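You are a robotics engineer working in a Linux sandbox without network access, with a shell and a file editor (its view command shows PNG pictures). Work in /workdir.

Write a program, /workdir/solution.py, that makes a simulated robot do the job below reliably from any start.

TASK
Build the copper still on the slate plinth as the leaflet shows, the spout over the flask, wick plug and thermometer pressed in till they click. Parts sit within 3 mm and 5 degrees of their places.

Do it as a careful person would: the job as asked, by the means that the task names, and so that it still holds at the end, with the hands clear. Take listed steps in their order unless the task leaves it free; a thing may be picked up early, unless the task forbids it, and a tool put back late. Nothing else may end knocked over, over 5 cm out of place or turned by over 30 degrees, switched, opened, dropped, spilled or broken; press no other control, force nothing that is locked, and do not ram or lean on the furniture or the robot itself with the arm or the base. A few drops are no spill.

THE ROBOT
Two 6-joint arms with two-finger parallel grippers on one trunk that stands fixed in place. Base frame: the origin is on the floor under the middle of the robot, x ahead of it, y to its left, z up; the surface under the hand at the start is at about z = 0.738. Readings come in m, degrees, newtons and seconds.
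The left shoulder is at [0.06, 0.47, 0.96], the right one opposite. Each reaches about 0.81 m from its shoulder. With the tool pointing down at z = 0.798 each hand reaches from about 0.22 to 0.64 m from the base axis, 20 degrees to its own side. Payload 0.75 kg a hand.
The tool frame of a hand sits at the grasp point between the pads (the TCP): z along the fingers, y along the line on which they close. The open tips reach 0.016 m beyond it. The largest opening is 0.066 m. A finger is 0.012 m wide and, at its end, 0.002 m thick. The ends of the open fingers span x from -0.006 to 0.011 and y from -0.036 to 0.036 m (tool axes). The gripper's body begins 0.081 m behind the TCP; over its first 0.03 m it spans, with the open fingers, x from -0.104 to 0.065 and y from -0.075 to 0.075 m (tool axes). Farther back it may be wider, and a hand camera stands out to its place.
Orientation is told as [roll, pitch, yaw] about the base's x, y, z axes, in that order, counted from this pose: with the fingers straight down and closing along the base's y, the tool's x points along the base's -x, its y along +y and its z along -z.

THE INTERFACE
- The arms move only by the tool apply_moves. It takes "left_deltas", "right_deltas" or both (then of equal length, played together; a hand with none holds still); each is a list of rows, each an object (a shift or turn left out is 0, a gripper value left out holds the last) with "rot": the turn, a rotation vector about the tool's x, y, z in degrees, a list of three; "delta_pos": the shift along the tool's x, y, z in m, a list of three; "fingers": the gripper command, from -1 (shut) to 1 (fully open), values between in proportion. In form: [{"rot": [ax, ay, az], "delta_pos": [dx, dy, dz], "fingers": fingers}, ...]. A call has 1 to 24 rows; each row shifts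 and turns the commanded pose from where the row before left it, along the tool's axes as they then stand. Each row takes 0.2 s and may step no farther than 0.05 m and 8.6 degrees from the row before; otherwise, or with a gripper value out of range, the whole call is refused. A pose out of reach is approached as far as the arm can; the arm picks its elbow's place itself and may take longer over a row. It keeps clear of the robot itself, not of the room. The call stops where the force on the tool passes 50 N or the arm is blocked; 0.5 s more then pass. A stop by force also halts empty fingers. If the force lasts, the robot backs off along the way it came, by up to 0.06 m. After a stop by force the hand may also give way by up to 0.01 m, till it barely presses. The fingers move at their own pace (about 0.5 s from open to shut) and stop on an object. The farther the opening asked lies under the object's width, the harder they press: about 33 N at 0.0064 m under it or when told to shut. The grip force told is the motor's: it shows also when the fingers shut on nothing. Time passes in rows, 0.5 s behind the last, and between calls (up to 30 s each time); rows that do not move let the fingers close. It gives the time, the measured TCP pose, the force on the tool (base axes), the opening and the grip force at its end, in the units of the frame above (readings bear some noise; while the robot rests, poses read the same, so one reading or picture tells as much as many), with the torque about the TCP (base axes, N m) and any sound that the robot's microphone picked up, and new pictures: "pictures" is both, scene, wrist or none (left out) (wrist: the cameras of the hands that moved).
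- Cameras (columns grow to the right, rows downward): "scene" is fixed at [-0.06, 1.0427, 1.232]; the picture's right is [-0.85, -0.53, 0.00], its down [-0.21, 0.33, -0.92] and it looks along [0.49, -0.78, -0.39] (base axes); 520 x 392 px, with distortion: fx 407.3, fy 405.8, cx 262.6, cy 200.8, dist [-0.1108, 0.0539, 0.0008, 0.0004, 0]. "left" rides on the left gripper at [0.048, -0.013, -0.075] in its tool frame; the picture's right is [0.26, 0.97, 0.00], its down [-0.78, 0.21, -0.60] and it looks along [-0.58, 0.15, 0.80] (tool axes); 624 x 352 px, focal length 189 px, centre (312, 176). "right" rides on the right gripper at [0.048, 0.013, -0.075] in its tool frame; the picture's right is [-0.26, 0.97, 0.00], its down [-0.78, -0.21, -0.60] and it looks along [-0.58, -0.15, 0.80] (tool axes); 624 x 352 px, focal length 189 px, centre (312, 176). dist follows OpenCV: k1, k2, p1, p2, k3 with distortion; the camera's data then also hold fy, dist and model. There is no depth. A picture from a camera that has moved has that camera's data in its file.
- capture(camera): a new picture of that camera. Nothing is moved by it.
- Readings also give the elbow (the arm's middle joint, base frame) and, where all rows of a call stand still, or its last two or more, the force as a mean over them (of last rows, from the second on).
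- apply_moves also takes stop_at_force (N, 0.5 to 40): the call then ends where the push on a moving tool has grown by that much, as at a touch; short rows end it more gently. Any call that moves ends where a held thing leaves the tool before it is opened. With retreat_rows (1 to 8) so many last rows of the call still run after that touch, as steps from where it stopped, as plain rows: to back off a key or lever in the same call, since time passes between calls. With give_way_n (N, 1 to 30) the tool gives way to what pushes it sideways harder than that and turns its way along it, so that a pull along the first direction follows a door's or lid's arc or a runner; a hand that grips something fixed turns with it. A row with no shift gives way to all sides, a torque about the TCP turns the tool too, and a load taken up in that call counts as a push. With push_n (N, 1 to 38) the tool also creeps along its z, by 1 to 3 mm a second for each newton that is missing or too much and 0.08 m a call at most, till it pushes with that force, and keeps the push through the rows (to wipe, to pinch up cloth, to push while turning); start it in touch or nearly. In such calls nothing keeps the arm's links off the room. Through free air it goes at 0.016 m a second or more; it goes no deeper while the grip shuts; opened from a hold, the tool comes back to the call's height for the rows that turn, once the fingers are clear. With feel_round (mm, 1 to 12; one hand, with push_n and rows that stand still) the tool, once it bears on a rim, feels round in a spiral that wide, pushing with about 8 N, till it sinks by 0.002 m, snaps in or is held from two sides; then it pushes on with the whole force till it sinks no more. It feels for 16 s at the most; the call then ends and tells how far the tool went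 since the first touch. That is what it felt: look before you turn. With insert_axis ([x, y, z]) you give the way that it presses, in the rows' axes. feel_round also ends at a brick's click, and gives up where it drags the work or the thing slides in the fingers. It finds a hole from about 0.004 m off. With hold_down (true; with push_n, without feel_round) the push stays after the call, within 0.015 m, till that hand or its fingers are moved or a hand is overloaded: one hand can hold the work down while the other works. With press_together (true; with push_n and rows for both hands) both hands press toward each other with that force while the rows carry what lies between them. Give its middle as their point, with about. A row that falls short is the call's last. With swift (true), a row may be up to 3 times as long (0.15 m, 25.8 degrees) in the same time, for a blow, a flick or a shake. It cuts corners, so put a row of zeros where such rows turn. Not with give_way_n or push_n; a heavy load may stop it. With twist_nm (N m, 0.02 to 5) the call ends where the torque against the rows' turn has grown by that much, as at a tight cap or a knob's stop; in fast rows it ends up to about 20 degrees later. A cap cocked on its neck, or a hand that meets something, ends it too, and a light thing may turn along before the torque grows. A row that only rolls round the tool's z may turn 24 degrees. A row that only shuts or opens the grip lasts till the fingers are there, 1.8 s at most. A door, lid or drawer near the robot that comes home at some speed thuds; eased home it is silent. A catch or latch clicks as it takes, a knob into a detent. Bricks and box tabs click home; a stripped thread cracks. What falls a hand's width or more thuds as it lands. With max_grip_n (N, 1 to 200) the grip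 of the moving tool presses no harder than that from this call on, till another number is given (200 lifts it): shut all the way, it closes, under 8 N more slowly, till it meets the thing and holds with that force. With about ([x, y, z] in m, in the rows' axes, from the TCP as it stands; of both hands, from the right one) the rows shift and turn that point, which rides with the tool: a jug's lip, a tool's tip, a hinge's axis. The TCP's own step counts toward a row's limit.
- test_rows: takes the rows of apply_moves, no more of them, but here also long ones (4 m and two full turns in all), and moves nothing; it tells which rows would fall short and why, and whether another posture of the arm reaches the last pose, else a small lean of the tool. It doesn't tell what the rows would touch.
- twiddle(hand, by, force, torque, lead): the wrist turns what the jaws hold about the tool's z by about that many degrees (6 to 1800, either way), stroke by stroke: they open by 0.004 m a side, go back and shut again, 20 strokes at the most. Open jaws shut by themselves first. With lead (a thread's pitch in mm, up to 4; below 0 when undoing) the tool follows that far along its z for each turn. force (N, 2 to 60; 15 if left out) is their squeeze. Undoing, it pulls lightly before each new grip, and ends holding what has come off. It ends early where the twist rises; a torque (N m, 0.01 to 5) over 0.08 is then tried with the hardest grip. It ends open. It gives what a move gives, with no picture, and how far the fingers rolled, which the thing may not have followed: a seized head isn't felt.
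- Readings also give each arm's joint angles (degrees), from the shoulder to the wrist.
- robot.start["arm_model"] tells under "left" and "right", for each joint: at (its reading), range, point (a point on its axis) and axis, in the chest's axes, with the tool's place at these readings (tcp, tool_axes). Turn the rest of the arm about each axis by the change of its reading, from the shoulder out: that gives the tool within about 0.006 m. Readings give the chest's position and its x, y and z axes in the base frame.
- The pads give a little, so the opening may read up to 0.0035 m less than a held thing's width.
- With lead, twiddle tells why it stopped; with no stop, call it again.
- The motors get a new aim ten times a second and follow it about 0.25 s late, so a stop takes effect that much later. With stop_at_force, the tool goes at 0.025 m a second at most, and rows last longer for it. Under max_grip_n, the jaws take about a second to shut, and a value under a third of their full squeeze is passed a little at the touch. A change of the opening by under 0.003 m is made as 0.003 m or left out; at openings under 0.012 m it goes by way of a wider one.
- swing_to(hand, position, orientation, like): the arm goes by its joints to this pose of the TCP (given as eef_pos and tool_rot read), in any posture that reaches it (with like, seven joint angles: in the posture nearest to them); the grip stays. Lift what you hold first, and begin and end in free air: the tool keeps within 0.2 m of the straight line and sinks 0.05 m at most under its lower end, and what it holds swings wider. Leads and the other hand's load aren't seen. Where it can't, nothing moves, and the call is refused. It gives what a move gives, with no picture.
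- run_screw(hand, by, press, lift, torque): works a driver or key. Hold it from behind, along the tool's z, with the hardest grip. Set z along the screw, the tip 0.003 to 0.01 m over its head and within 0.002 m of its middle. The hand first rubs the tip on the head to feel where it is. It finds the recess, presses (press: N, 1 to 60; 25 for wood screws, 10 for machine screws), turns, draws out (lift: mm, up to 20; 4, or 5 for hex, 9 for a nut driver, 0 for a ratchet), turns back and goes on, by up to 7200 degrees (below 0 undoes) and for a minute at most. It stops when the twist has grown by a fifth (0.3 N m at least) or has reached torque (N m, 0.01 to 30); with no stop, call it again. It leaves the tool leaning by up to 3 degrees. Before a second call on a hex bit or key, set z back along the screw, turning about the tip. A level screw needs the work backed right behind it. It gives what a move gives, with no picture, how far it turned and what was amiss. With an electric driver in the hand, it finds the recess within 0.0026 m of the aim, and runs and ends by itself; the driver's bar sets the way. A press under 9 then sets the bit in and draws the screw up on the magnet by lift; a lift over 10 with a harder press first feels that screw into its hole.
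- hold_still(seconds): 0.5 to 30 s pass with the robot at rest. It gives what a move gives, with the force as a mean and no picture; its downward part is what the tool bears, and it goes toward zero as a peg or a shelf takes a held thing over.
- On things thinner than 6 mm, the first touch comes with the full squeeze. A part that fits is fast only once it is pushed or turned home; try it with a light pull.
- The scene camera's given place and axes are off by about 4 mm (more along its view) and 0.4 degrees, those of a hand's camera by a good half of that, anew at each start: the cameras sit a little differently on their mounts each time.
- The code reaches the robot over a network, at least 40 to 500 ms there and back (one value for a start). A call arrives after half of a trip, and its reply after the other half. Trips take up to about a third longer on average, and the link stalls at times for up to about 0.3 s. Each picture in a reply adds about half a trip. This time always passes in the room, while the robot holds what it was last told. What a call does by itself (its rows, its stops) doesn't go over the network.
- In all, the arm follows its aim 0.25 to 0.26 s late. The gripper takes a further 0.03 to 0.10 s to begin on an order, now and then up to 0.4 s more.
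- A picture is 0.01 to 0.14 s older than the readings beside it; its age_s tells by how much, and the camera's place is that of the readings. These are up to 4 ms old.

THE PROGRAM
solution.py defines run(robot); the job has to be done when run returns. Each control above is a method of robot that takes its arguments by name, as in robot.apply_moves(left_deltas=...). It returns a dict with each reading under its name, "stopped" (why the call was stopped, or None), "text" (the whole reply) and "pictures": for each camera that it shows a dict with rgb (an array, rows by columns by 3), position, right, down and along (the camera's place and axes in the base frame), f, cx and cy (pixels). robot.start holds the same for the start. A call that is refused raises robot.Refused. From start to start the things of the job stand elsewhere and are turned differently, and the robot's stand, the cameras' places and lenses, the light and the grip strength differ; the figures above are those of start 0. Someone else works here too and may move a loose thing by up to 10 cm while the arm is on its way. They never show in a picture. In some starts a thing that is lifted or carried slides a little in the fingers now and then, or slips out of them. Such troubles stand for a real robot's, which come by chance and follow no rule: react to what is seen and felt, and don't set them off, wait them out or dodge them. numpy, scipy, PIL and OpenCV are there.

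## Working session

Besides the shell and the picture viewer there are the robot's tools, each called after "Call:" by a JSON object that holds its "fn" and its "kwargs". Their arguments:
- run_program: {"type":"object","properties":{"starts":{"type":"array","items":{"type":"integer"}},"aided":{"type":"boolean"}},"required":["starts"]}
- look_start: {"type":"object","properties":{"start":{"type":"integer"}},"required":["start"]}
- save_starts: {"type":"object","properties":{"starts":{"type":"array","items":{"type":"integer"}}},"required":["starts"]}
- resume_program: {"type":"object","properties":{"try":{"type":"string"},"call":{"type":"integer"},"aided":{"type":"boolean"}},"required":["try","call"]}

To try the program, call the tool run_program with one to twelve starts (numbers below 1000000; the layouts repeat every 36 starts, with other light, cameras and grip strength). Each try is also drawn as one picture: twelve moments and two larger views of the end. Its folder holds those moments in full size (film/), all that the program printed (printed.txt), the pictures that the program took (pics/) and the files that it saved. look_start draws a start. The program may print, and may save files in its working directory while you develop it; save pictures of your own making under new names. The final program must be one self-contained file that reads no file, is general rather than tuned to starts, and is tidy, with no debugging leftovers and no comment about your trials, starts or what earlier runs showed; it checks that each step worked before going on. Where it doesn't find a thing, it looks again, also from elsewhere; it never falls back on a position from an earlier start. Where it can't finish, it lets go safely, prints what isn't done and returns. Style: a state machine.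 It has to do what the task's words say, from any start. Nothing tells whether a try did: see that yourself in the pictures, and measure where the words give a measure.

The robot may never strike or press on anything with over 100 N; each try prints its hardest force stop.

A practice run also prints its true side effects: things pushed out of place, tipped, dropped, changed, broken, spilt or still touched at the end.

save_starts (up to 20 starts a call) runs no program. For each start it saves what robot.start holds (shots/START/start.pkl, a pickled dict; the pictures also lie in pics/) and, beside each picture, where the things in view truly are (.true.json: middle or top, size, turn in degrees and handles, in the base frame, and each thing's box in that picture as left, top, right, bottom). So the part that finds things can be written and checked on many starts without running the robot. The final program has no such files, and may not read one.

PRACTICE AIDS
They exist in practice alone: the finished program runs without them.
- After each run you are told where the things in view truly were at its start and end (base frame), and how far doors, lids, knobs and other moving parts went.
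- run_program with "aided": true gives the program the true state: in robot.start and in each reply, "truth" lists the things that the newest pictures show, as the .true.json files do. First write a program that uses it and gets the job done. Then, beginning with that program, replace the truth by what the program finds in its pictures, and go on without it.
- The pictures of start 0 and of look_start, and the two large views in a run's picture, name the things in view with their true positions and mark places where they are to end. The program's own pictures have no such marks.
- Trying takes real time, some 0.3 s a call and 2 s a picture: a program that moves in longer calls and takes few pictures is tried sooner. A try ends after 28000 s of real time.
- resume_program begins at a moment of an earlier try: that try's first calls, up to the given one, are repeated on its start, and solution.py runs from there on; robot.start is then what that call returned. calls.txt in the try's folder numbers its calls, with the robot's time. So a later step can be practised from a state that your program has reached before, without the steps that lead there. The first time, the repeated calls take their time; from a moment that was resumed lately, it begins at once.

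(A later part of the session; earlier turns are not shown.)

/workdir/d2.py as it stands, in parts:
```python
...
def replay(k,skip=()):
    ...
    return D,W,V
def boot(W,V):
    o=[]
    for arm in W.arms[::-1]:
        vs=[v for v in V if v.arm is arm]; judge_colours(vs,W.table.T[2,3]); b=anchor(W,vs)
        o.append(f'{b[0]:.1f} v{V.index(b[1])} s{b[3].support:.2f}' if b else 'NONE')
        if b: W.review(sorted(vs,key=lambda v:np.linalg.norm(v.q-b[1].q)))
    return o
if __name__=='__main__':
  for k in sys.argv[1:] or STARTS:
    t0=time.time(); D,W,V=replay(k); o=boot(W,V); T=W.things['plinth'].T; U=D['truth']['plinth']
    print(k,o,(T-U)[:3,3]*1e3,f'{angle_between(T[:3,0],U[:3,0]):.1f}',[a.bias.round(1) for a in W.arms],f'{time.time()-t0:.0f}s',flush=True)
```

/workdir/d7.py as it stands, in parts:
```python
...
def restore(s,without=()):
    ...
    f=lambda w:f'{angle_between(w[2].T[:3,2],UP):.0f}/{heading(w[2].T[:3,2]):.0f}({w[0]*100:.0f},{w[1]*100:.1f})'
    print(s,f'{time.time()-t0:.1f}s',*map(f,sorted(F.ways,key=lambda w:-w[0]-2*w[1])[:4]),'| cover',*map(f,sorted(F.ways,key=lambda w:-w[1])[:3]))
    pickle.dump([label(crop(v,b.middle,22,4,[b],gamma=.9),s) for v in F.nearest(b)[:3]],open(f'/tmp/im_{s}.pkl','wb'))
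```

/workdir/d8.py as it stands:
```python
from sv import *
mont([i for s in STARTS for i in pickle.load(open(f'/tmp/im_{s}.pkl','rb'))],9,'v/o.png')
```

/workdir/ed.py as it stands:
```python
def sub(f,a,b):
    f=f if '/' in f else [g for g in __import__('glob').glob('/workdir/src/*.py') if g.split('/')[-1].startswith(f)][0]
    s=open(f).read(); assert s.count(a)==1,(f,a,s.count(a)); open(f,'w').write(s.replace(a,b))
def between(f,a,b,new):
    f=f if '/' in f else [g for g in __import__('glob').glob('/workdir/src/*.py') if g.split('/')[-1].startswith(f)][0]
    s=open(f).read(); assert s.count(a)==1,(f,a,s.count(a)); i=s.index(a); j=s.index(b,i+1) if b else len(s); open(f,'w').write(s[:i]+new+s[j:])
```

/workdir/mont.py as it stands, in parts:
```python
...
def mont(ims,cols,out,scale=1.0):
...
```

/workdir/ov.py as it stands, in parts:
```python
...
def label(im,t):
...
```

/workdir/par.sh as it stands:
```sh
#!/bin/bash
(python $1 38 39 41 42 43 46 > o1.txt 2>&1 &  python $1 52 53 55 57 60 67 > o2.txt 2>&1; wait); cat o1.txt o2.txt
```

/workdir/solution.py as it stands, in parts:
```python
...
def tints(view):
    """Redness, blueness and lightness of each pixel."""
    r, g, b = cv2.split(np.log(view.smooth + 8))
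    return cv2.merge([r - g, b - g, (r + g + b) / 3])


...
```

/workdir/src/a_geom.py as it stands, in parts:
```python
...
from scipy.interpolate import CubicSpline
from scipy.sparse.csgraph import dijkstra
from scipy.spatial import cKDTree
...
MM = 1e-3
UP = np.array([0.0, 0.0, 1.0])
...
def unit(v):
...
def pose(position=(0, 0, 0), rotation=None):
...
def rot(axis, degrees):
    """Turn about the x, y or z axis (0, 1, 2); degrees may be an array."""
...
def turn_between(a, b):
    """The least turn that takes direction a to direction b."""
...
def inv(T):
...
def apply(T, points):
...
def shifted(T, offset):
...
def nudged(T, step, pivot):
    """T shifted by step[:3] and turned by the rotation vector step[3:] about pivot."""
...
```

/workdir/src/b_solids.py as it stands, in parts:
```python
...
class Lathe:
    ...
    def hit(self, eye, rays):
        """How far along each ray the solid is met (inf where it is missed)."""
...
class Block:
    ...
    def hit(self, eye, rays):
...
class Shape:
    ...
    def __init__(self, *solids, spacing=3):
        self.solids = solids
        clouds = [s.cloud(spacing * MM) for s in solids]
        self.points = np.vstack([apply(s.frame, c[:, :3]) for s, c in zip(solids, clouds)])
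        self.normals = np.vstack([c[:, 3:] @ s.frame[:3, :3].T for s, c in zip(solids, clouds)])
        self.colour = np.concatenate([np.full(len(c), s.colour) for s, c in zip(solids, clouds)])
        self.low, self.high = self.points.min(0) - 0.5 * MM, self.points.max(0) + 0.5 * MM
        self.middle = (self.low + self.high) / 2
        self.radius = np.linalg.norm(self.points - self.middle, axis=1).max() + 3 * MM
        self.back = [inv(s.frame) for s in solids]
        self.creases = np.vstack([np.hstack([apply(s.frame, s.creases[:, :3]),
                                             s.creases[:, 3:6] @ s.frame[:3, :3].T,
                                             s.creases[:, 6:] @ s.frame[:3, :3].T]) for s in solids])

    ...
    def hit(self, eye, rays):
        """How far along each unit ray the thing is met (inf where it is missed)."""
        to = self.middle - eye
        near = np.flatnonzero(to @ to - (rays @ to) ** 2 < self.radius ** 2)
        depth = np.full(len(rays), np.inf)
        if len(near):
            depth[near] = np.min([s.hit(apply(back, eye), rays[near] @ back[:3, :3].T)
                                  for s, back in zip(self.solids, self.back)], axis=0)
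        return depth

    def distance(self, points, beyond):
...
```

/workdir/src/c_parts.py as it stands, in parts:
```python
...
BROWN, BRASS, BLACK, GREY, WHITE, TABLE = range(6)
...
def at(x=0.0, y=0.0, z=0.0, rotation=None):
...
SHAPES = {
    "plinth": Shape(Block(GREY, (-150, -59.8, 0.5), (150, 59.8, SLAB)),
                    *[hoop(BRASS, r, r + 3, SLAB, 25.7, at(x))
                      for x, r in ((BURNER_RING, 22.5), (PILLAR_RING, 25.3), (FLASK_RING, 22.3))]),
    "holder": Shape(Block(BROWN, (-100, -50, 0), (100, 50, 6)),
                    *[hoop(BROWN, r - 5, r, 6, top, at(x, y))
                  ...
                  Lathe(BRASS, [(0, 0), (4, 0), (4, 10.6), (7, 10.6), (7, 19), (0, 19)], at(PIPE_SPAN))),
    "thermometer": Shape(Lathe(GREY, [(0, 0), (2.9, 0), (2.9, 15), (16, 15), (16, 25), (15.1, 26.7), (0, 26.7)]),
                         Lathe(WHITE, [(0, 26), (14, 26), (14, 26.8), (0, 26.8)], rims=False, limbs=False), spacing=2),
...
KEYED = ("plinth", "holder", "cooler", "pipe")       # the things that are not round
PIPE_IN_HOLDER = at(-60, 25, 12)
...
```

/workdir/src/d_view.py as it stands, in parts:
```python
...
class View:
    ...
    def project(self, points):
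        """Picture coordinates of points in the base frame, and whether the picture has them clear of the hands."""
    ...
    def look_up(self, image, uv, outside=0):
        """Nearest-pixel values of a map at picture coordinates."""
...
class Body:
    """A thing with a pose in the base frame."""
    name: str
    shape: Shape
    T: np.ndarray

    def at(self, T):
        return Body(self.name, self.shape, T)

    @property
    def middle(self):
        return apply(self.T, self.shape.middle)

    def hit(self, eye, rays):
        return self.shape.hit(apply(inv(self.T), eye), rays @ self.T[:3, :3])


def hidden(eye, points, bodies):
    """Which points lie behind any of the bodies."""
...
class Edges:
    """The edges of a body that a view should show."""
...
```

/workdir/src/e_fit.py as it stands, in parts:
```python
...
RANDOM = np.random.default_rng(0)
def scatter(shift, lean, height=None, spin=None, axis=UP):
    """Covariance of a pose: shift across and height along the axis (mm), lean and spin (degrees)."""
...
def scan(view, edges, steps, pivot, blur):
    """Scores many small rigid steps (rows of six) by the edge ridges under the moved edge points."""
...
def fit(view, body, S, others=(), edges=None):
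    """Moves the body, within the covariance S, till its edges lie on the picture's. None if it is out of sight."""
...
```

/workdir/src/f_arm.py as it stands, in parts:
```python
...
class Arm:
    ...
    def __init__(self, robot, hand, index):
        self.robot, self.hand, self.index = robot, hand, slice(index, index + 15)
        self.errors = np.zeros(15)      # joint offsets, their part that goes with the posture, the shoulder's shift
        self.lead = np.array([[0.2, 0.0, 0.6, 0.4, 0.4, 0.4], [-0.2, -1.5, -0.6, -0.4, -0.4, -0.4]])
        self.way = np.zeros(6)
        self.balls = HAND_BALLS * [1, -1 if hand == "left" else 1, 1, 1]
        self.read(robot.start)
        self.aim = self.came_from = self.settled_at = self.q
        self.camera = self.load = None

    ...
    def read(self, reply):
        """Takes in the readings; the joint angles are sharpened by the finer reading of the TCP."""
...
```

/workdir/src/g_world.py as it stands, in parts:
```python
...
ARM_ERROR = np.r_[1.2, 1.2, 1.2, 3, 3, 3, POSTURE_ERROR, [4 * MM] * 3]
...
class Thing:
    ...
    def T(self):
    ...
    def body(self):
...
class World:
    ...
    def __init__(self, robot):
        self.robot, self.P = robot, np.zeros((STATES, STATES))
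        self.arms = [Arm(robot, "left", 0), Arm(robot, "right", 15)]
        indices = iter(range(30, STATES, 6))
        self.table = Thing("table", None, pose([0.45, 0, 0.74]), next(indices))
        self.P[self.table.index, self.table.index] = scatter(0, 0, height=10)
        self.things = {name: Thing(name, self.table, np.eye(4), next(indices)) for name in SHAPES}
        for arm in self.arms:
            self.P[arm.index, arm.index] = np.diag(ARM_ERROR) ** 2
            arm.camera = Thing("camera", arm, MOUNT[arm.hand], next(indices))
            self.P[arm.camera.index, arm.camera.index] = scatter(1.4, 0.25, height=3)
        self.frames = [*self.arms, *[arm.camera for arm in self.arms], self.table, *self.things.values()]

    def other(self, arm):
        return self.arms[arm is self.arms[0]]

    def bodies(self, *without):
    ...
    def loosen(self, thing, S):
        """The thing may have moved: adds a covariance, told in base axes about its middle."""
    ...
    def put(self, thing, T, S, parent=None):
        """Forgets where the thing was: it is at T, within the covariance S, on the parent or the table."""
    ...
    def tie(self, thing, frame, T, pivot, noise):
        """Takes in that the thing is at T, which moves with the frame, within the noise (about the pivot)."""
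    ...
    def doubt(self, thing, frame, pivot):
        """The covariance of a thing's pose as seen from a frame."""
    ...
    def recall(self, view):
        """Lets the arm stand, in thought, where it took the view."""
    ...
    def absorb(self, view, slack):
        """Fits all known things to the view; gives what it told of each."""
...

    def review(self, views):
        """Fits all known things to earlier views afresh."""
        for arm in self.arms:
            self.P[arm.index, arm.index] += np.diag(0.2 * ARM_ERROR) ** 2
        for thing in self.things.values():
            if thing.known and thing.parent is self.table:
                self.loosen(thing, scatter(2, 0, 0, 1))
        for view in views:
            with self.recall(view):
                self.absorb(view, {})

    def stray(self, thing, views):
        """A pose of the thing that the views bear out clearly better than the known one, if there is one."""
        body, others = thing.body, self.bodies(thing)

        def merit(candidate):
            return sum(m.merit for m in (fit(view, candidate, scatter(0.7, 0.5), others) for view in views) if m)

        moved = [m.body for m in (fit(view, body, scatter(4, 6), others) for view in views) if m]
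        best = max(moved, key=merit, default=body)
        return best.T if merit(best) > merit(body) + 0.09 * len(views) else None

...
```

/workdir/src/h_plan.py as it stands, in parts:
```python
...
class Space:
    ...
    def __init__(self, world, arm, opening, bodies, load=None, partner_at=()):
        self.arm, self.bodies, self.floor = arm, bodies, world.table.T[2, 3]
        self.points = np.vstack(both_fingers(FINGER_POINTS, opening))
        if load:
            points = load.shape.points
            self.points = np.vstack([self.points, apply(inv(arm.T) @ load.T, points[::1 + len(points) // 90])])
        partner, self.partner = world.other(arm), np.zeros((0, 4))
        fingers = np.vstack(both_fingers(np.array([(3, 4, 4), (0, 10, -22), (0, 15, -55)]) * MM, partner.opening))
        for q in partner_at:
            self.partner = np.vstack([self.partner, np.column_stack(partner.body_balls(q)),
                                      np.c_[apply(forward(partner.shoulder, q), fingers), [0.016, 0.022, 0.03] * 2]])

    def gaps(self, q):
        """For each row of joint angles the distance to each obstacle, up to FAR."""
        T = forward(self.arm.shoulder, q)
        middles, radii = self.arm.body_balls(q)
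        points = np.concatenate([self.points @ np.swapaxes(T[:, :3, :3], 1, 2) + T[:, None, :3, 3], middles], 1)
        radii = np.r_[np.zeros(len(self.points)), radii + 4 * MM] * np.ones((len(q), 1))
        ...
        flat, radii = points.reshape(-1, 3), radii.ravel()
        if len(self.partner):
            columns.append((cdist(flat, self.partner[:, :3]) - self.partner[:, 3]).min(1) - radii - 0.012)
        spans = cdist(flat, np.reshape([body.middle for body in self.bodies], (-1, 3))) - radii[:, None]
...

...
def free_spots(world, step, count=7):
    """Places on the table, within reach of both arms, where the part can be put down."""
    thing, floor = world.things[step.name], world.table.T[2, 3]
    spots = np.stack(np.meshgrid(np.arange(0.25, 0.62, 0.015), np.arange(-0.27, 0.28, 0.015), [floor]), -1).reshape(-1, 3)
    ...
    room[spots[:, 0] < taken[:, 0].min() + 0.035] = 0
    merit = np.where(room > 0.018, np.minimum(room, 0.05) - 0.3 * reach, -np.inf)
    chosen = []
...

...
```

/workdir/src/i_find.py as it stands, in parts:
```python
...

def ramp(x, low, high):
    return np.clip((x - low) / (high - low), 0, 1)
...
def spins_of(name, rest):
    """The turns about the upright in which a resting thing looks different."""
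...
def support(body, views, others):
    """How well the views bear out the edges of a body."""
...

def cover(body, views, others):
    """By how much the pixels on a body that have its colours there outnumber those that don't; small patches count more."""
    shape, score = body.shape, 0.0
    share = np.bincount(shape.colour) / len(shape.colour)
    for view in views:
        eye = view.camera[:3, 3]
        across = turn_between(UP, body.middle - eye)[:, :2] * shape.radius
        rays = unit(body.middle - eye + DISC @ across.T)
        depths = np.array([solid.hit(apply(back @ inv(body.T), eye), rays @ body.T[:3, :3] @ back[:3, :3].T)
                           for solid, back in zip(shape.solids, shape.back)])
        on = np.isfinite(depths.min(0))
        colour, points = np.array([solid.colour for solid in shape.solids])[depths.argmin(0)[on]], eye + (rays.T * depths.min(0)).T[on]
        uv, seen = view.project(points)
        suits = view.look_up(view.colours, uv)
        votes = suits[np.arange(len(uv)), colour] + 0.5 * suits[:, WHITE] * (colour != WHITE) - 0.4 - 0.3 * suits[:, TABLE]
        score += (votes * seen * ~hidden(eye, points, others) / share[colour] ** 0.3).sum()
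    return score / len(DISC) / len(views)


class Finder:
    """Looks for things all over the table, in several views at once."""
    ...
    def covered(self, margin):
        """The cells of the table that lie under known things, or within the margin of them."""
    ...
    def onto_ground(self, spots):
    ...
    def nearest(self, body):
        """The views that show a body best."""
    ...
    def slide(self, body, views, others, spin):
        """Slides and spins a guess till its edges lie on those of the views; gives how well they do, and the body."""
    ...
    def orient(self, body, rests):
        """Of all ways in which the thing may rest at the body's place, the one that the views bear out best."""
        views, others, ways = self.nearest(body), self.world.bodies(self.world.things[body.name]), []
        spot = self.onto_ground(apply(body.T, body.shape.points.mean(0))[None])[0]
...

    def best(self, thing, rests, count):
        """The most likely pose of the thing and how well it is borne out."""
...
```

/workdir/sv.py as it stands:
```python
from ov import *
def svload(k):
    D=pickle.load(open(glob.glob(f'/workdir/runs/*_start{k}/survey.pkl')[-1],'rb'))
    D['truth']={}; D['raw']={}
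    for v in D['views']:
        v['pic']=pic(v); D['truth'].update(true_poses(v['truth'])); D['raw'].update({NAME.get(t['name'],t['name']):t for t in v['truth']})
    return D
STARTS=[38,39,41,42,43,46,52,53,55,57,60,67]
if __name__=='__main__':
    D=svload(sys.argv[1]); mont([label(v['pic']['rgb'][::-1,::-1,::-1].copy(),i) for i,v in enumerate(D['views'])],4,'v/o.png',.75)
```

View /workdir/v/o.png

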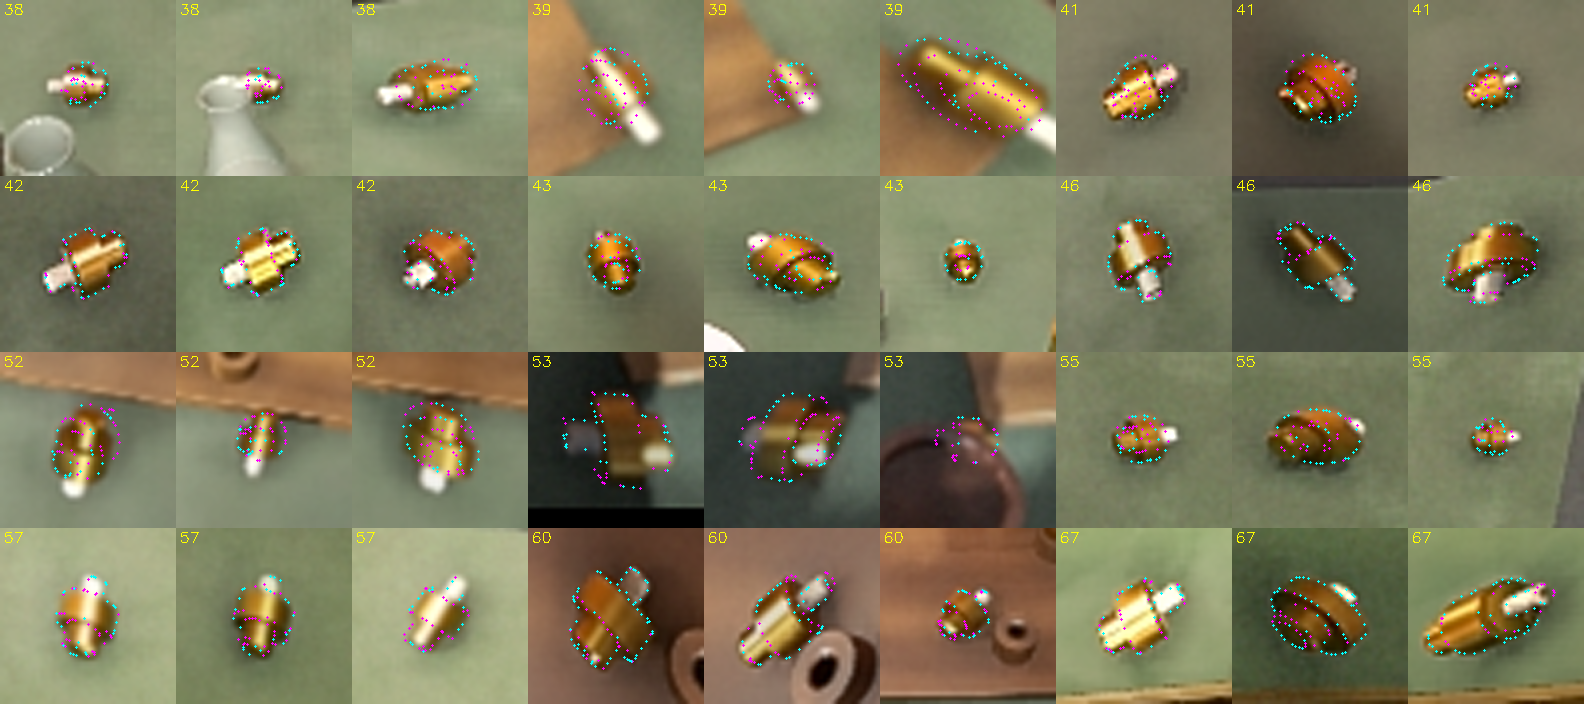

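```bash
cd /workdir && python - <<'E'
from ed import *
between('i','def cover(body','class Finder','''def cover(body, views, others):
    """Slides a body to where it covers most pixels of its own colours and fewest of others; small patches count more.

    Gives that balance, as a share of its bounding disc, and the body."""
    shape, scores = body.shape, []
    colours, share = np.array([solid.colour for solid in shape.solids]), np.bincount(shape.colour) / len(shape.colour)
    shifts = np.c_[disc(9) * (0.004 + 0.05 * shape.radius), np.zeros(len(disc(9)))]
    for view in views:
        eye = view.camera[:3, 3]
        rays = unit(body.middle - eye + shape.radius * disc(41) @ turn_between(UP, body.middle - eye)[:, :2].T)
        depths = shape.depths(apply(inv(body.T), eye), rays @ body.T[:3, :3])
        on = np.isfinite(depths.min(0))
        colour, points = colours[depths.argmin(0)[on]], eye + rays[on] * depths.min(0)[on, None]
        uv, seen = view.project(points + shifts[:, None])
        votes = (view.look_up(view.colours, uv) * AKIN[colour]).sum(-1).clip(None, 1) - 0.4
        scores.append((votes * seen) @ (~hidden(eye, points, others) / share[colour] ** 0.45) / len(rays))
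    return np.max(scores, 1).mean(), body.at(shifted(body.T, shifts[np.sum(scores, 0).argmax()]))


''')
between('i','DISC =','def ramp','''# How far each colour in a picture (columns) speaks for each colour of a thing (rows).
AKIN = np.array([[1, 0.3, 0, 0, 0.4, -0.3], [0, 1, 0, 0, 0.5, -0.3], [0, 0, 1, 0, 0, 0],
                 [0, 0, 0, 1, 0, 0], [0, -0.3, 0, 0.6, 0.6, -0.3]], np.float32)


def disc(count):
    """Points of a grid, so many across, that fill the unit circle."""
    points = np.stack(np.meshgrid(*[np.linspace(-1, 1, count)] * 2), -1).reshape(-1, 2)
    return points[np.linalg.norm(points, axis=1) <= 1]


''')
sub('b','''            depth[near] = np.min([s.hit(apply(back, eye), rays[near] @ back[:3, :3].T)
                                  for s, back in zip(self.solids, self.back)], axis=0)
        return depth
''','''            depth[near] = self.depths(eye, rays[near]).min(0)
        return depth

    def depths(self, eye, rays):
        """The same for each of its solids."""
        return np.array([s.hit(apply(back, eye), rays @ back[:3, :3].T) for s, back in zip(self.solids, self.back)])
''')
between('i','''        views, others, ways = self.nearest(body)''','    def best(','''        views, others = self.nearest(body), self.world.bodies(self.world.things[body.name])
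        spot = self.onto_ground(apply(body.T, body.shape.points.mean(0))[None])[0]
        ways = [(*cover(body.at(pose(spot, R) @ rest), views, others), len(spins))
                for rest in rests for spins in [spins_of(body.name, rest)] for R in rot(2, spins)]
        ways = [(score, self.slide(way, views, others, 250 / count * (count > 1))[1])
                for score, way, count in sorted(ways, key=lambda way: -way[0])[:5]]
        ways = [(support(way, views, others), score, way) for score, way in ways]
        self.ways = ways
        return max(ways, key=lambda way: way[0] + 6 * way[1])[::2]

''')
s=open('d7.py').read().replace('-w[0]-2*w[1])[:4]','-w[0]-6*w[1])[:5]').replace(",'| cover',*map(f,sorted(F.ways,key=lambda w:-w[1])[:3])",""); open('d7.py','w').write(s)
E
./par.sh d7.py; python d8.py
```

```text
38 1.5s 127/22(33,10.6) 127/36(30,10.9) 127/53(30,10.2) 90/62(21,10.9) 90/104(21,10.4)
39 1.5s 90/-145(31,20.5) 90/-136(25,18.5) 90/-153(28,17.2) 127/-114(23,17.3) 127/-102(14,16.3)
41 1.3s 127/-33(33,21.2) 127/-15(31,20.9) 127/-0(29,20.7) 127/32(30,20.2) 127/11(28,20.3)
42 1.1s 90/122(34,22.8) 90/110(31,22.4) 127/107(22,20.8) 60/125(25,18.9) 127/94(22,17.9)
43 1.3s 127/-4(42,21.1) 127/-19(36,21.2) 127/9(42,20.2) 90/-5(32,20.9) 127/-30(34,20.4)
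46 1.2s 90/-151(41,21.3) 90/-154(40,18.4) 90/-113(24,15.1) 127/-154(25,15.0) 127/-131(23,14.9)
52 1.4s 127/163(31,24.1) 127/180(16,21.5) 127/156(26,19.5) 180/53(27,19.0) 127/-26(23,19.0)
53 1.4s 90/89(28,13.2) 127/70(24,12.8) 127/78(23,12.7) 127/67(21,11.8) 180/53(22,11.3)
55 1.3s 90/-82(33,19.9) 90/-60(26,20.6) 127/-30(31,18.7) 127/-5(30,18.9) 127/-16(29,18.7)
57 1.1s 90/-22(29,18.1) 60/-21(21,16.7) 60/-24(22,16.0) 90/-28(28,14.8) 90/-5(10,13.1)
60 1.7s 90/-49(39,16.4) 90/-47(37,15.5) 127/-39(30,16.0) 127/-51(29,15.2) 127/-16(23,15.8)
67 1.2s 90/-58(43,15.8) 90/-61(45,14.4) 127/-44(25,13.0) 127/-51(22,12.9) 60/-63(23,11.9)
```

View /workdir/v/o.png

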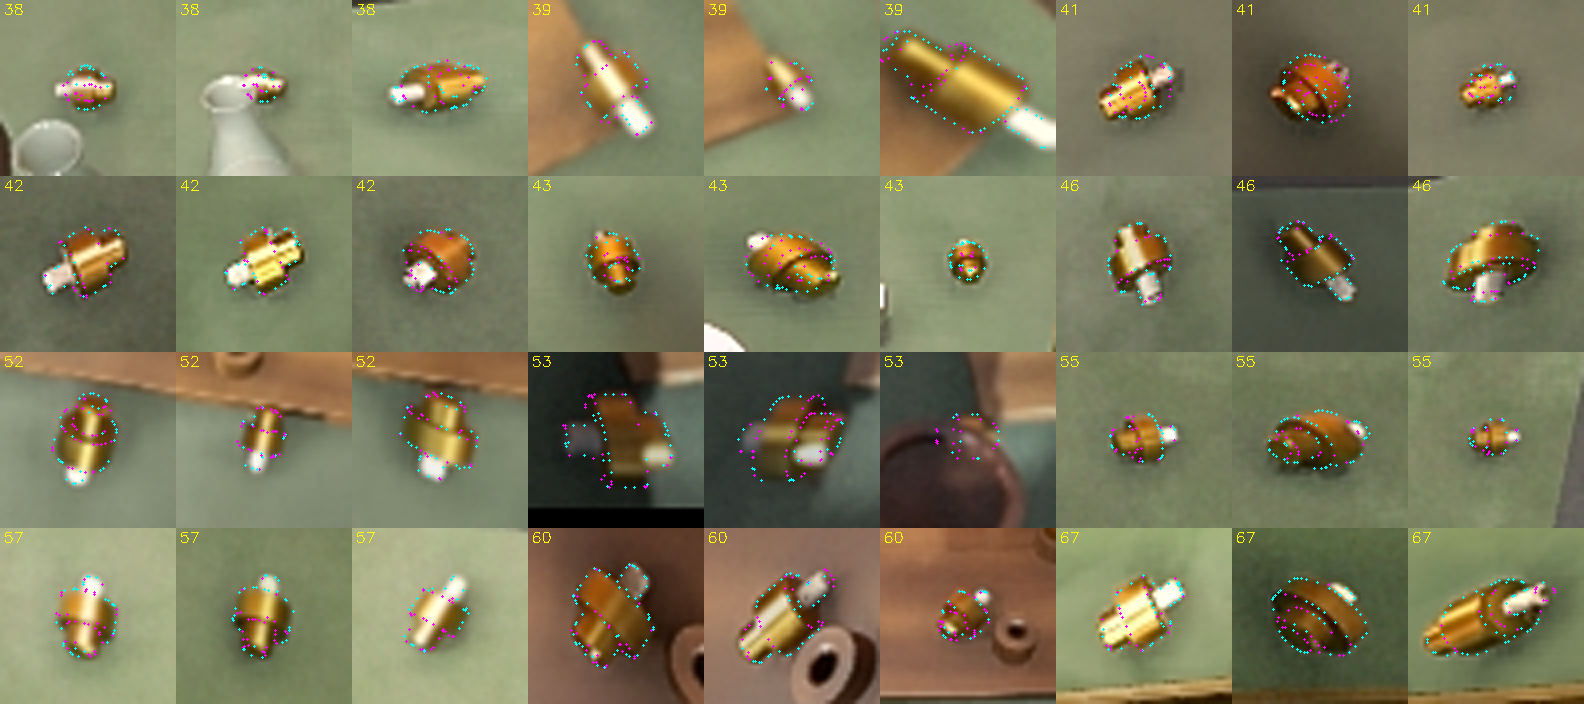

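```bash
cd /workdir && cat > d9.py <<'E'
from d7 import *
ims=[]
for s in STARTS:
    D,W,V,P=restore(s); F=Finder(W,V); im=np.zeros(F.bare.shape+(3,),np.uint8); im[F.bare]=(0,150,0); im[F.covered(0.002),2]=255; im[F.covered(.025),0]=140
    ims.append(label(im[::-1,::-1].copy(),s))
mont(ims,4,'v/o.png',1.15)
E
python d9.py
```

```text
(no output)
```

View /workdir/v/o.png

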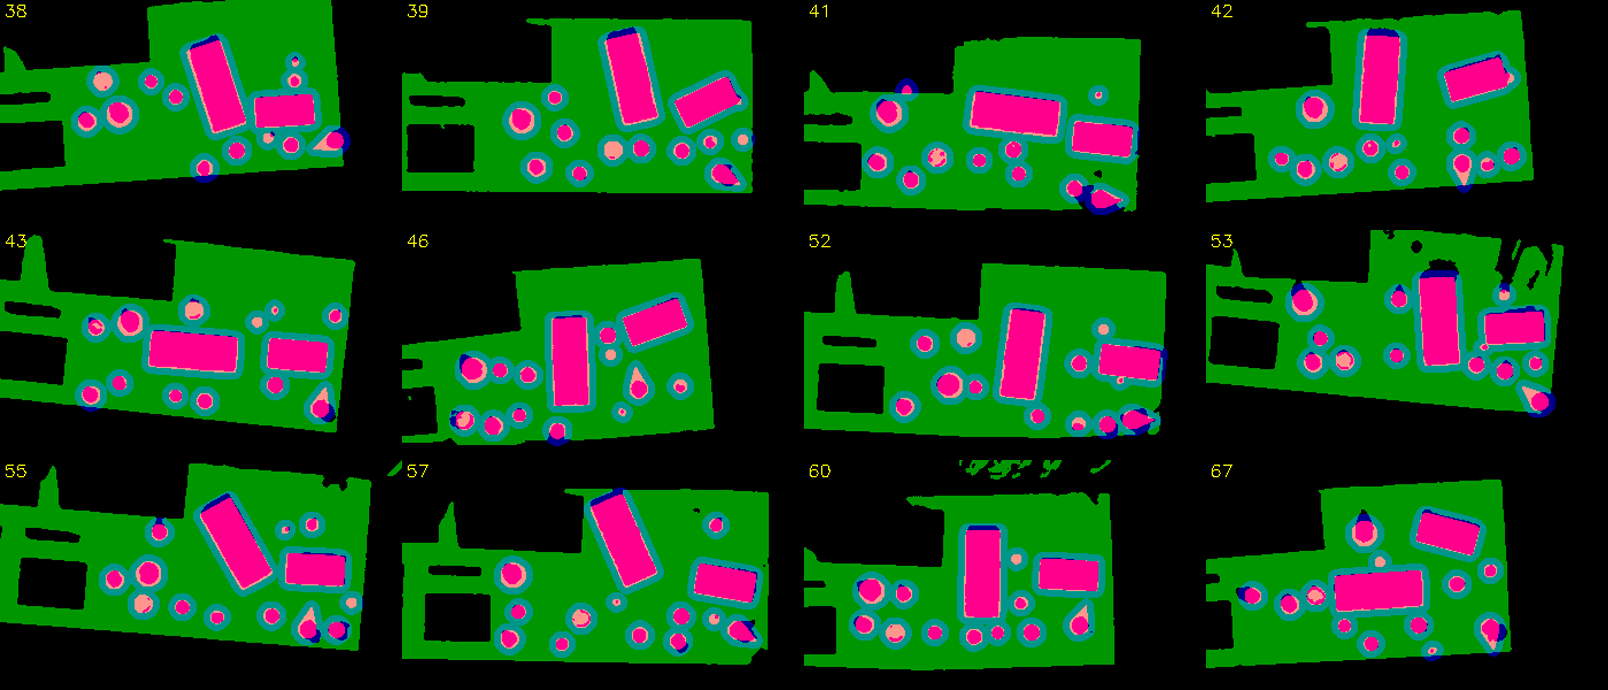

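```bash
cd /workdir && cp -r src old/src_ctx6a && cat > src/i_find.py <<'E'


# ---------------------------------------------------------------- finding things

# How far each colour in a picture (columns) speaks for each colour of a thing (rows).
AKIN = np.array([[1, 0.3, 0, 0, 0.4, -0.3], [0, 1, 0, 0, 0.5, -0.3], [0, 0, 1, 0, 0, 0],
                 [0, 0, 0, 1, 0, 0], [0, -0.3, 0, 0.6, 0.6, -0.3]], np.float32)
CELL, CORNER, CELLS = np.array([0.004, 0.004, 0.007]), np.array([0.12, -0.7]), (200, 350, 17)


def ramp(x, low, high):
    return np.clip((x - low) / (high - low), 0, 1)


def disc(count):
    """Points of a grid, so many across, that fill the unit circle."""
    points = np.stack(np.meshgrid(*[np.linspace(-1, 1, count)] * 2), -1).reshape(-1, 2)
    return points[np.linalg.norm(points, axis=1) <= 1]


def distance_to(cells):
    return distance_transform_edt(~cells) * CELL[0] if cells.any() else np.ones(cells.shape)


def hull_of(corners):
    """The cells of the table's map within the convex hull of the given ones."""
    outline = cv2.convexHull(np.round(corners[:, 1::-1]).astype(np.int32))
    return cv2.fillConvexPoly(np.zeros(CELLS[:2], np.uint8), outline, 1) > 0


def tints(view):
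    """Redness, blueness and lightness of each pixel."""
    r, g, b = cv2.split(np.log(view.smooth + 8))
    return cv2.merge([r - g, b - g, (r + g + b) / 3])


def table_tints(view, floor):
    uv, seen = view.project(np.stack(np.meshgrid(np.arange(0.3, 0.66, 0.015), np.arange(-0.5, 0.5, 0.015), [floor]), -1))
    return view.look_up(tints(view), uv[seen])


def table_hue(views, floor):
    """The commonest redness and blueness where one camera's views show the table."""
    hues = np.vstack([table_tints(view, floor) for view in views])[:, :2]
    alike = cdist(hues[::8], hues) < 0.04
    return np.median(hues[alike[alike.sum(1).argmax()]], axis=0)


def judge_colours(view, floor):
    """Gives the view maps of how well its pixels suit each colour, judged against the table's."""
    table = table_tints(view, floor)
    lights = table[np.linalg.norm(table[:, :2] - view.arm.hue, axis=1) < 0.06, 2]
    tint = tints(view)
    red, blue, light = cv2.split(tint - np.r_[view.arm.hue, np.median(lights if len(lights) > 20 else tint[view.clear > 3, 2])])
    grey = ramp(red, 0.36, 0.26) * ramp(blue, 0.035, 0.1)
    suits = {BROWN: ramp(red, 0.15, 0.3) * (0.4 + 0.6 * ramp(blue + red, -0.25, 0.05)),
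             BRASS: ramp(red, 0.08, 0.16) * ramp(blue + 0.8 * red, 0.25, -0.1),
             BLACK: ramp(red, 0.4, 0.3) * ramp(light - 2 * blue, -0.4, -0.7),
             GREY: grey * ramp(light, -0.5, -0.25), WHITE: grey * ramp(light, 0.1, 0.45),
             TABLE: ramp(np.hypot(red, blue), 0.12, 0.07) * ramp(light, -1.0, -0.7)}
    view.colours = np.dstack([suits[colour] for colour in sorted(suits)]).astype(np.float32)


def resting_poses(name):
    """The poses in which a thing stays put on a level top, with its weight over the origin; upright first."""
    shape, keyed = SHAPES[name], name in KEYED
    if keyed:
        z, a = np.linspace(-1, 1, 2000), np.arange(2000) * 2.39996
    else:
        z, a = -np.cos(np.radians(np.arange(181))), np.zeros(181)
    downs = np.c_[np.sqrt(1 - z * z) * np.cos(a), np.sqrt(1 - z * z) * np.sin(a), z]
    lowest = (np.vstack([shape.points, shape.creases[:, :3]]) @ downs.T).max(0)
    height = lowest - downs @ shape.weight
    stable = height <= np.where(downs @ downs.T > (0.93 if keyed else 0.995), height, np.inf).min(1)
    poses = [pose(lowest[k] * UP, turn_between(downs[k], -UP)) for k in np.flatnonzero(stable | (z == -1))]
    return [shifted(T, -apply(T, shape.weight) * [1, 1, 0]) for T in poses]


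def upright(T):
    return T[2, 2] > 0.98


def spins_of(name, rest):
    """The turns about the upright in which a resting thing looks different."""
    return np.arange(0, 360, 8 if name in KEYED else 18 if abs(rest[2, 2]) < 0.98 else 360)


def onto_ground(world, spots):
    """Sets the spots on the table, or on the plinth or the holder's board where they lie over those."""
    spots[:, 2] = world.floor
    for tray in (world.things["plinth"], world.things["holder"]):
        if tray.known:
            top = tray.shape.solids[0].high
            spots[(np.abs(apply(inv(tray.T), spots)) < top + 0.002)[:, :2].all(1), 2] += top[2]
    return spots


def nearest(views, body):
    """The views that show a body best."""
    points = apply(body.T, body.shape.points[::20])
    return sorted(views, key=lambda view: np.linalg.norm(view.camera[:3, 3] - body.middle) -
                  0.5 * view.project(points)[1].mean())[:4]


def support(body, views, others):
    """How well the views bear out the edges of a body."""
    matches = [m for m in (fit(view, body, scatter(1.5, 0.7), others) for view in views) if m]
    weights = np.sqrt([m.count for m in matches])
    return weights @ [m.merit for m in matches] / (weights.sum() + 3)


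def slide(body, views, others):
    """Slides and spins a body a little, till its edges lie on those of the views."""
    shown = [(view, edges) for view in views for edges in [Edges(view, body, others, cell=1.8)] if len(edges) >= 15]
    step, pivot, spins = np.zeros(6), apply(body.T, body.shape.weight), len(spins_of(body.name, body.T))
    shift = 0.004 + 0.13 * body.shape.radius
    for reach, blur in ((1.0, 2 + (shift > 0.012)), (0.3, 1.2)) if shown else ():
        steps = step + RANDOM.uniform(-reach, reach, (int(shift * 3e4), 6)) * [shift, shift, 0, 0, 0, (spins > 1) * 5 / spins]
        step = steps[np.argmax(sum(scan(view, edges, steps, pivot, blur) for view, edges in shown))]
    return body.at(nudged(body.T, step, pivot))


def cover(body, views, others):
    """Slides a body to where it covers most pixels of its own colours and fewest of others; small patches count more.

    Gives that balance, as a share of its bounding disc, and the body."""
    shape, scores = body.shape, []
    colours, share = np.array([solid.colour for solid in shape.solids]), np.bincount(shape.colour) / len(shape.colour)
    shifts = disc(9) @ np.eye(2, 3) * (0.004 + 0.05 * shape.radius)
    for view in views:
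        eye = view.camera[:3, 3]
        rays = unit(body.middle - eye + shape.radius * disc(41) @ turn_between(UP, body.middle - eye)[:, :2].T)
        depths = shape.depths(apply(inv(body.T), eye), rays @ body.T[:3, :3])
        on = np.isfinite(depths.min(0))
        colour, points = colours[depths.argmin(0)[on]], eye + rays[on] * depths.min(0)[on, None]
        uv, seen = view.project(points + shifts[:, None])
        votes = np.minimum((view.look_up(view.colours, uv) * AKIN[colour]).sum(-1), 1) - 0.4
        scores.append((votes * seen) @ (~hidden(eye, points, others) / share[colour] ** 0.45) / len(rays))
    return np.max(scores, 1).mean(), body.at(shifted(body.T, shifts[np.sum(scores, 0).argmax()]))


def orient(world, body, rests, views):
    """Of all ways in which a thing may rest at the body's place the one that the views bear out best, and how well."""
    others = world.bodies(world.things[body.name])
    spot = onto_ground(world, apply(body.T, [body.shape.weight]))[0]
    ways = [cover(body.at(pose(spot, R) @ rest), views, others) for rest in rests for R in rot(2, spins_of(body.name, rest))]
    ways = [(score, slide(way, views, others)) for score, way in sorted(ways, key=lambda way: -way[0])[:5]]
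    ways = [(score, way, support(way, views, others)) for score, way in ways]
    return max(ways, key=lambda way: way[0] * 0.1 / body.shape.radius + way[2])[1:]


@dataclass
class Find:
    """A place where a thing may be."""
    contrast: float
    body: Body
    support: float

    @property
    def merit(self):
        return self.support * math.sqrt(self.contrast)


class Finder:
    """Looks for things all over the table, in a grid of the colours that several views give the room over it."""

    def __init__(self, world, views):
        self.world, self.views, self.origin = world, views, np.r_[CORNER, world.floor]
        total, self.empty = np.zeros(CELLS + (TABLE + 2,), np.float32), np.zeros(CELLS, bool)
        for view in views:
            uv = np.stack(np.meshgrid(*map(np.arange, view.size)), -1)
            weight = np.minimum(view.rays(uv.reshape(-1, 2))[:, 2], 0).reshape(uv.shape[:2]) ** 2 * (view.clear > 3)
            layers = (np.dstack([view.colours, np.ones_like(weight)]) * weight[..., None]).astype(np.float32)
            lens = np.array([[view.f, 0, view.centre[0]], [0, view.f, view.centre[1]], [0, 0, 1]]) @ inv(view.camera)[:3]
            for level in range(CELLS[2]):
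                plane = np.c_[[0, CELL[1], 0, 0], [CELL[0], 0, 0, 0], np.r_[self.origin + level * CELL * UP, 1]]
                shown = cv2.warpPerspective(layers, lens @ plane, CELLS[1::-1], flags=cv2.INTER_LINEAR | cv2.WARP_INVERSE_MAP)
                total[:, :, level] += shown
                self.empty[:, :, level] |= shown[..., TABLE] > np.maximum(0.7 * shown[..., -1], 0.12)
        mean = total[..., :-1] / (total[..., -1:] + 0.1)
        self.colours = mean * (1 - mean[..., TABLE:])
        self.bare = cv2.medianBlur(self.empty[..., 0].astype(np.uint8), 3) > 0

    def colours_at(self, points, colours):
        cells = np.clip(np.round((points - self.origin) / CELL).astype(np.int32), 0, np.array(CELLS) - 1)
        return self.colours[cells[..., 0], cells[..., 1], cells[..., 2], colours]

    def accounted(self, margin):
        """The cells of the table that are bare, or within the margin of a known thing."""
        hulls = [hull_of((apply(body.T, body.shape.points) - self.origin) / CELL) for body in self.world.bodies()]
        return self.bare | (distance_to(np.any(hulls + [self.bare & False], axis=0)) <= margin)

    def spots(self, shape):
        """Places that have some of the shape's main colour and lie in no patch of the table much wider than it."""
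        main, width = self.colours[:, :, :5, np.bincount(shape.colour).argmax()].max(2), shape.radius + 0.02
        wide = distance_to(distance_to(self.accounted(0.008)) > width) < width - 0.008
        stride = 1 + (shape.radius > 0.03) + (shape.radius > 0.1)
        likely = (cv2.GaussianBlur(main, (0, 0), 0.4 * shape.radius / CELL[0]) > 0.04) & ~wide
        return onto_ground(self.world, self.origin + stride * np.argwhere(likely[::stride, ::stride, None]) * CELL)

    def guesses(self, thing, rest, count):
        """Poses like rest at which the thing's colours are on it but not round it, with that contrast."""
        shape, spots, spins = thing.shape, self.spots(thing.shape), spins_of(thing.name, rest)
        inner, outer = (apply(rest, shape.points + off * shape.normals) for off in (-1.5 * MM, 7 * MM + 0.08 * shape.radius))
        weight = (outer[:, 2] > 0) & (((shape.points - shape.middle) * shape.normals).sum(1) > 0)
        weight = weight / (np.bincount(shape.colour, weight)[shape.colour] + 1) ** 0.7
        k = np.searchsorted(np.cumsum(weight), (np.arange(64) + RANDOM.random(64)) / 64 * weight.sum())
        score = np.stack([(self.colours_at(spots[:, None] + inner[k] @ R.T, shape.colour[k]) -
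                           self.colours_at(spots[:, None] + outer[k] @ R.T, shape.colour[k])).mean(1)
                          for R in rot(2, spins)], 1)
        while count and score.max(initial=0) > 0.04:
            i, j = np.unravel_index(np.argmax(score), score.shape)
            contrast, body = score[i, j], thing.body.at(pose(spots[i], rot(2, spins[j])) @ rest)
            score[np.linalg.norm(spots - spots[i], axis=1) < max(0.02, 0.5 * shape.radius)] = 0
            if not any(overlap(body, other) for other in self.world.bodies(thing)):
                count -= 1
                yield contrast, body

    def finds(self, thing, rests):
        """The places where the thing may rest in one of these ways, the likeliest first."""
        others, finds = self.world.bodies(thing), []
        for rest in rests:
            for contrast, guess in self.guesses(thing, rest, 5):
                views = nearest(self.views, guess)
                body = slide(guess, views, others)
                finds.append(Find(contrast, body, support(body, views, others)))
        finds.sort(key=lambda find: -find.merit)
        finds = [find for i, find in enumerate(finds)
                 if all(np.linalg.norm(find.body.middle - better.body.middle) > 0.02 for better in finds[:i])][:3]
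        if thing.name in KEYED:
            for find in finds:
                find.body, find.support = orient(self.world, find.body, rests, nearest(self.views, find.body))
        return sorted(finds, key=lambda find: -find.merit)


def overlap(body, other):
    if other.name not in ("plinth", "holder", "pipe") and np.linalg.norm(other.middle - body.middle) < 0.025:
        return True
    return np.mean(other.shape.distance(apply(inv(other.T) @ body.T, body.shape.points[::5]), 3 * MM) < MM) > 0.3


def anchor(world, views):
    """Finds the plinth in the views of an arm whose errors are not known yet, and ties the arm to it."""
    plinth, tries = world.things["plinth"], []
    guesses = [plinth.body] if plinth.known else [
        guess.at(guess.T @ pose(rotation=R)) for _, guess in Finder(world, views).guesses(plinth, np.eye(4), 2)
        for R in rot(2, [0, 180])]
    for view in views:
        with world.recall(view) as arm:
            for guess in guesses:
                if view.project(apply(guess.T, guess.shape.points[::20]))[1].mean() > 0.45:
                    match = fit(view, guess, world.doubt(plinth, arm.camera, guess.middle) + scatter(12, 0.2, 1, 4))
                    tries += [(match.merit * min(match.count / 300, 1) ** 0.5, view, guess, match)] if match else []
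    merit, best, guess, match = max(tries, key=lambda each: each[0], default=(0, None, None, None))
    if merit < 0.38:
        return False
    if not plinth.known:
        world.put(plinth, guess.T, scatter(40, 0.02, 0.1, 20))
    with world.recall(best) as arm:
        world.tie(plinth, arm.camera, match.body.T, guess.middle, match.covariance + scatter(3, 1))
    world.review(sorted(views, key=lambda view: np.linalg.norm(view.q - best.q)))
    return True


class Ground:
    """Where the table is open, and how far any point is from the clutter that stands on the rest of it."""

    def __init__(self, finder):
        _, labels, stats, _ = cv2.connectedComponentsWithStats(finder.bare.astype(np.uint8))
        top = hull_of(np.vstack([np.argwhere(labels == 1 + stats[1:, 4].argmax()), CELLS[:2]]))
        clear = finder.accounted(0.025) & top
        self.origin, self.room = finder.origin, distance_to(~clear)
        clutter = cv2.morphologyEx((top & ~clear).astype(np.uint8), cv2.MORPH_OPEN, np.ones((4, 4), np.uint8))
        _, labels, stats, _ = cv2.connectedComponentsWithStats(clutter)
        clutter = (labels > 0) & (stats[labels, 4] * CELL[0] ** 2 > 0.002)
        tall = distance_to(distance_to(finder.empty[..., -1] | ~clutter) > 0.04) < 0.06
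        rows = np.arange(CELLS[0])[:, None]
        depth = (rows - np.maximum.accumulate(rows * ~clutter)) * CELL[0]
        self.height = clutter * np.minimum(0.03 + 1.8 * depth, np.where(tall, 0.28, 0.105))
        self.height[:, -2:] = 0.2
        self.gaps = distance_transform_edt(self.height[::2, ::2, None] <= np.arange(48) * 2 * CELL[0]) * 2 * CELL[0]

    def room_at(self, points):
        """How far the open table reaches round each point."""
        return self.room[tuple(np.clip(np.round((points - self.origin) / CELL), 0, np.array(CELLS) - 1).astype(int).T[:2])]

    def distance(self, points):
        cells = np.round((points - self.origin) / (2 * CELL[0]))
        return self.gaps[tuple(np.clip(cells, 0, np.array(self.gaps.shape) - 1).astype(int).T)] - CELL[0]
E
python - <<'E'
from ed import *
sub('a','from scipy.sparse','from scipy.ndimage import distance_transform_edt\nfrom scipy.sparse')
sub('b',"self.middle = (self.low + self.high) / 2","self.middle, self.weight = (self.low + self.high) / 2, self.points.mean(0)")
sub('f',"self.camera = self.load = None","self.camera = self.hue = self.load = None")
sub('g','''    def other(self, arm):''','''    @property
    def floor(self):
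        return self.table.T[2, 3]

    def other(self, arm):''')
sub('g','''        self.frames = [''','''        self.ground = None
        self.frames = [''')
between('g','    def review(self','    def stray(','''    def review(self, views):
        """Fits all known things to earlier views afresh; gives those that the views speak against."""
        for arm in self.arms:
            self.P[arm.index, arm.index] += np.diag(0.2 * ARM_ERROR) ** 2
        votes = {thing: 0 for thing in self.things.values() if thing.known}
        for thing in votes:
            self.loosen(thing, scatter(2, 0, 0, 1) if thing.parent is self.table else scatter(0.5, 0.2))
        for view in views:
            with self.recall(view):
                for thing, there in self.absorb(view, {}).items():
                    votes[thing] += {True: 1, False: -1, None: 0}[there]
        return [thing for thing in votes if votes[thing] < 0]

''')
sub('h',"self.arm, self.bodies, self.floor = arm, bodies, world.table.T[2, 3]","self.arm, self.bodies, self.floor, self.ground = arm, bodies, world.floor, world.ground")
sub('h','''        if len(self.partner):
''','''        if self.ground:
            columns.append(self.ground.distance(flat) - radii)
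        if len(self.partner):
''')
between('h','    thing, floor = world.things[step.name], world.table','    merit = np.where(room','''    thing = world.things[step.name]
    spots = np.stack(np.meshgrid(np.arange(0.23, 0.62, 0.015), np.arange(-0.27, 0.28, 0.015), [world.floor]), -1).reshape(-1, 3)
    taken = np.vstack([apply(b.T, b.shape.points[::3]) for b in world.bodies(thing)])
    room = np.minimum(cKDTree(taken[:, :2]).query(spots[:, :2])[0], world.ground.room_at(spots)) - thing.shape.high[1]
    reach = np.max([np.linalg.norm((spots - arm.shoulder)[:, :2], axis=1) for arm in world.arms], axis=0)
''')
s=open('d2.py').read()
i=s.index('def boot'); j=s.index("if __name__")
s=s[:i]+'''def boot(W,V):
    o=[]
    for arm in W.arms[::-1]:
        vs=[v for v in V if v.arm is arm]; arm.hue=table_hue(vs,W.floor)
        for v in vs: judge_colours(v,W.floor)
        o.append(anchor(W,vs))
    return o
'''+s[j:]; open('d2.py','w').write(s)
E
cat > d4.py <<'E'
from d2 import *
ORDER=['boiler','cooler','coil','pillar','dome','column','burner','holder','pipe','sieve','stove','flask','thermometer','wick']
if __name__=='__main__':
  for k in sys.argv[1:]:
    t0=time.time(); D,W,V=replay(k); assert all(boot(W,V)); o=[]; C=W.things['plinth'].T@inv(D['truth']['plinth'])
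    for i,n in enumerate(ORDER):
        if i in (0,7):
            if i: W.review(V)
            F=Finder(W,V)
        if n=='pipe': W.put(W.things[n],W.things['holder'].T@PIPE_IN_HOLDER,scatter(1,.5)); continue
        R=F.finds(W.things[n],resting_poses(n)[:None if n in('wick','thermometer') else 1]); tb=C@D['truth'][n]; mid=apply(C,D['raw'][n]['centre'])
        o.append(n[:4]+' '+' '.join(('*' if np.linalg.norm(r.body.middle-mid)<.015 else '')+f'{r.contrast*100:.0f},{r.support*100:.0f}' for r in R[:2]))
        if R and R[0].merit>.12: W.put(W.things[n],R[0].body.T,scatter(3,.1,.2,3))
    lost=W.review(V); G=Ground(Finder(W,V))
    print(k,f'{time.time()-t0:.0f}s','|'.join(o),[t.name for t in lost],flush=True)
    pickle.dump(({n:t.T for n,t in W.things.items() if t.known},[v.camera for v in V],W.table.T),open(f'/tmp/d4_{k}.pkl','wb'))
    pickle.dump([label(np.dstack([G.room*0,np.minimum(G.room*4000,200),G.height*850]).astype(np.uint8)[::-1,::-1].copy(),k)],open(f'/tmp/im_{k}.pkl','wb'))
E
./par.sh d4.py | cut -d'|' -f1,2,8,11-; sed -i 's/,9,/,int((sys.argv+[9])[1]),/' d8.py; python d8.py 4
```

```text
38 26s boil *56,50 23,18|cool 34,46 32,21|hold *38,61 31,13|flas *34,32 27,23|ther *43,50 42,30|wick 35,31 *34,27 []
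39 27s boil *54,56 23,19|cool *58,38 33,18|hold *40,37 32,27|flas *43,37 26,20|ther *37,37 48,29|wick 29,30 *31,24 []
41 26s boil *47,51 25,25|cool *48,58 32,19|hold *37,59 38,26|flas 29,15 24,15|ther 46,24 57,21|wick *46,39 27,33 []
42 26s boil *50,59 25,16|cool *67,60 36,20|hold *39,51 34,30|flas *48,55 23,19|ther *43,51 50,22|wick *59,38 35,35 []
43 26s boil *46,58 27,24|cool *59,57 37,29|hold *43,62 32,22|flas *40,42 28,24|ther *40,52 47,29|wick *50,32 32,33 []
46 26s boil *60,51 31,16|cool *56,52 51,25|hold *43,53 27,38|flas *48,47 29,22|ther *39,53 46,21|wick *52,35 25,21 []
52 25s boil *61,58 25,22|cool *55,40 42,17|hold *38,43 33,27|flas *36,53 26,18|ther *41,47 53,27|wick *50,28 31,31 []
53 27s boil *43,56 29,16|cool *54,36 33,22|hold *38,40 32,25|flas *48,44 21,20|ther *31,42 54,19|wick 37,35 *30,32 []
55 27s boil *54,36 28,21|cool *55,50 43,21|hold *38,50 35,20|flas *45,24 21,21|ther *31,44 47,34|wick *39,33 43,29 []
57 26s boil *53,49 25,18|cool *55,47 41,23|hold *43,49 31,25|flas *55,37 24,22|ther *40,47 61,22|wick 36,33 *39,29 []
60 27s boil *58,56 36,16|cool *68,42 37,19|hold *39,45 29,18|flas *56,39 33,15|ther *41,47 47,24|wick *39,30 18,30 []
67 25s boil *50,49 27,26|cool *58,56 43,22|hold *38,65 34,45|flas *55,55 30,20|ther *46,50 41,23|wick *49,45 27,16 []
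```

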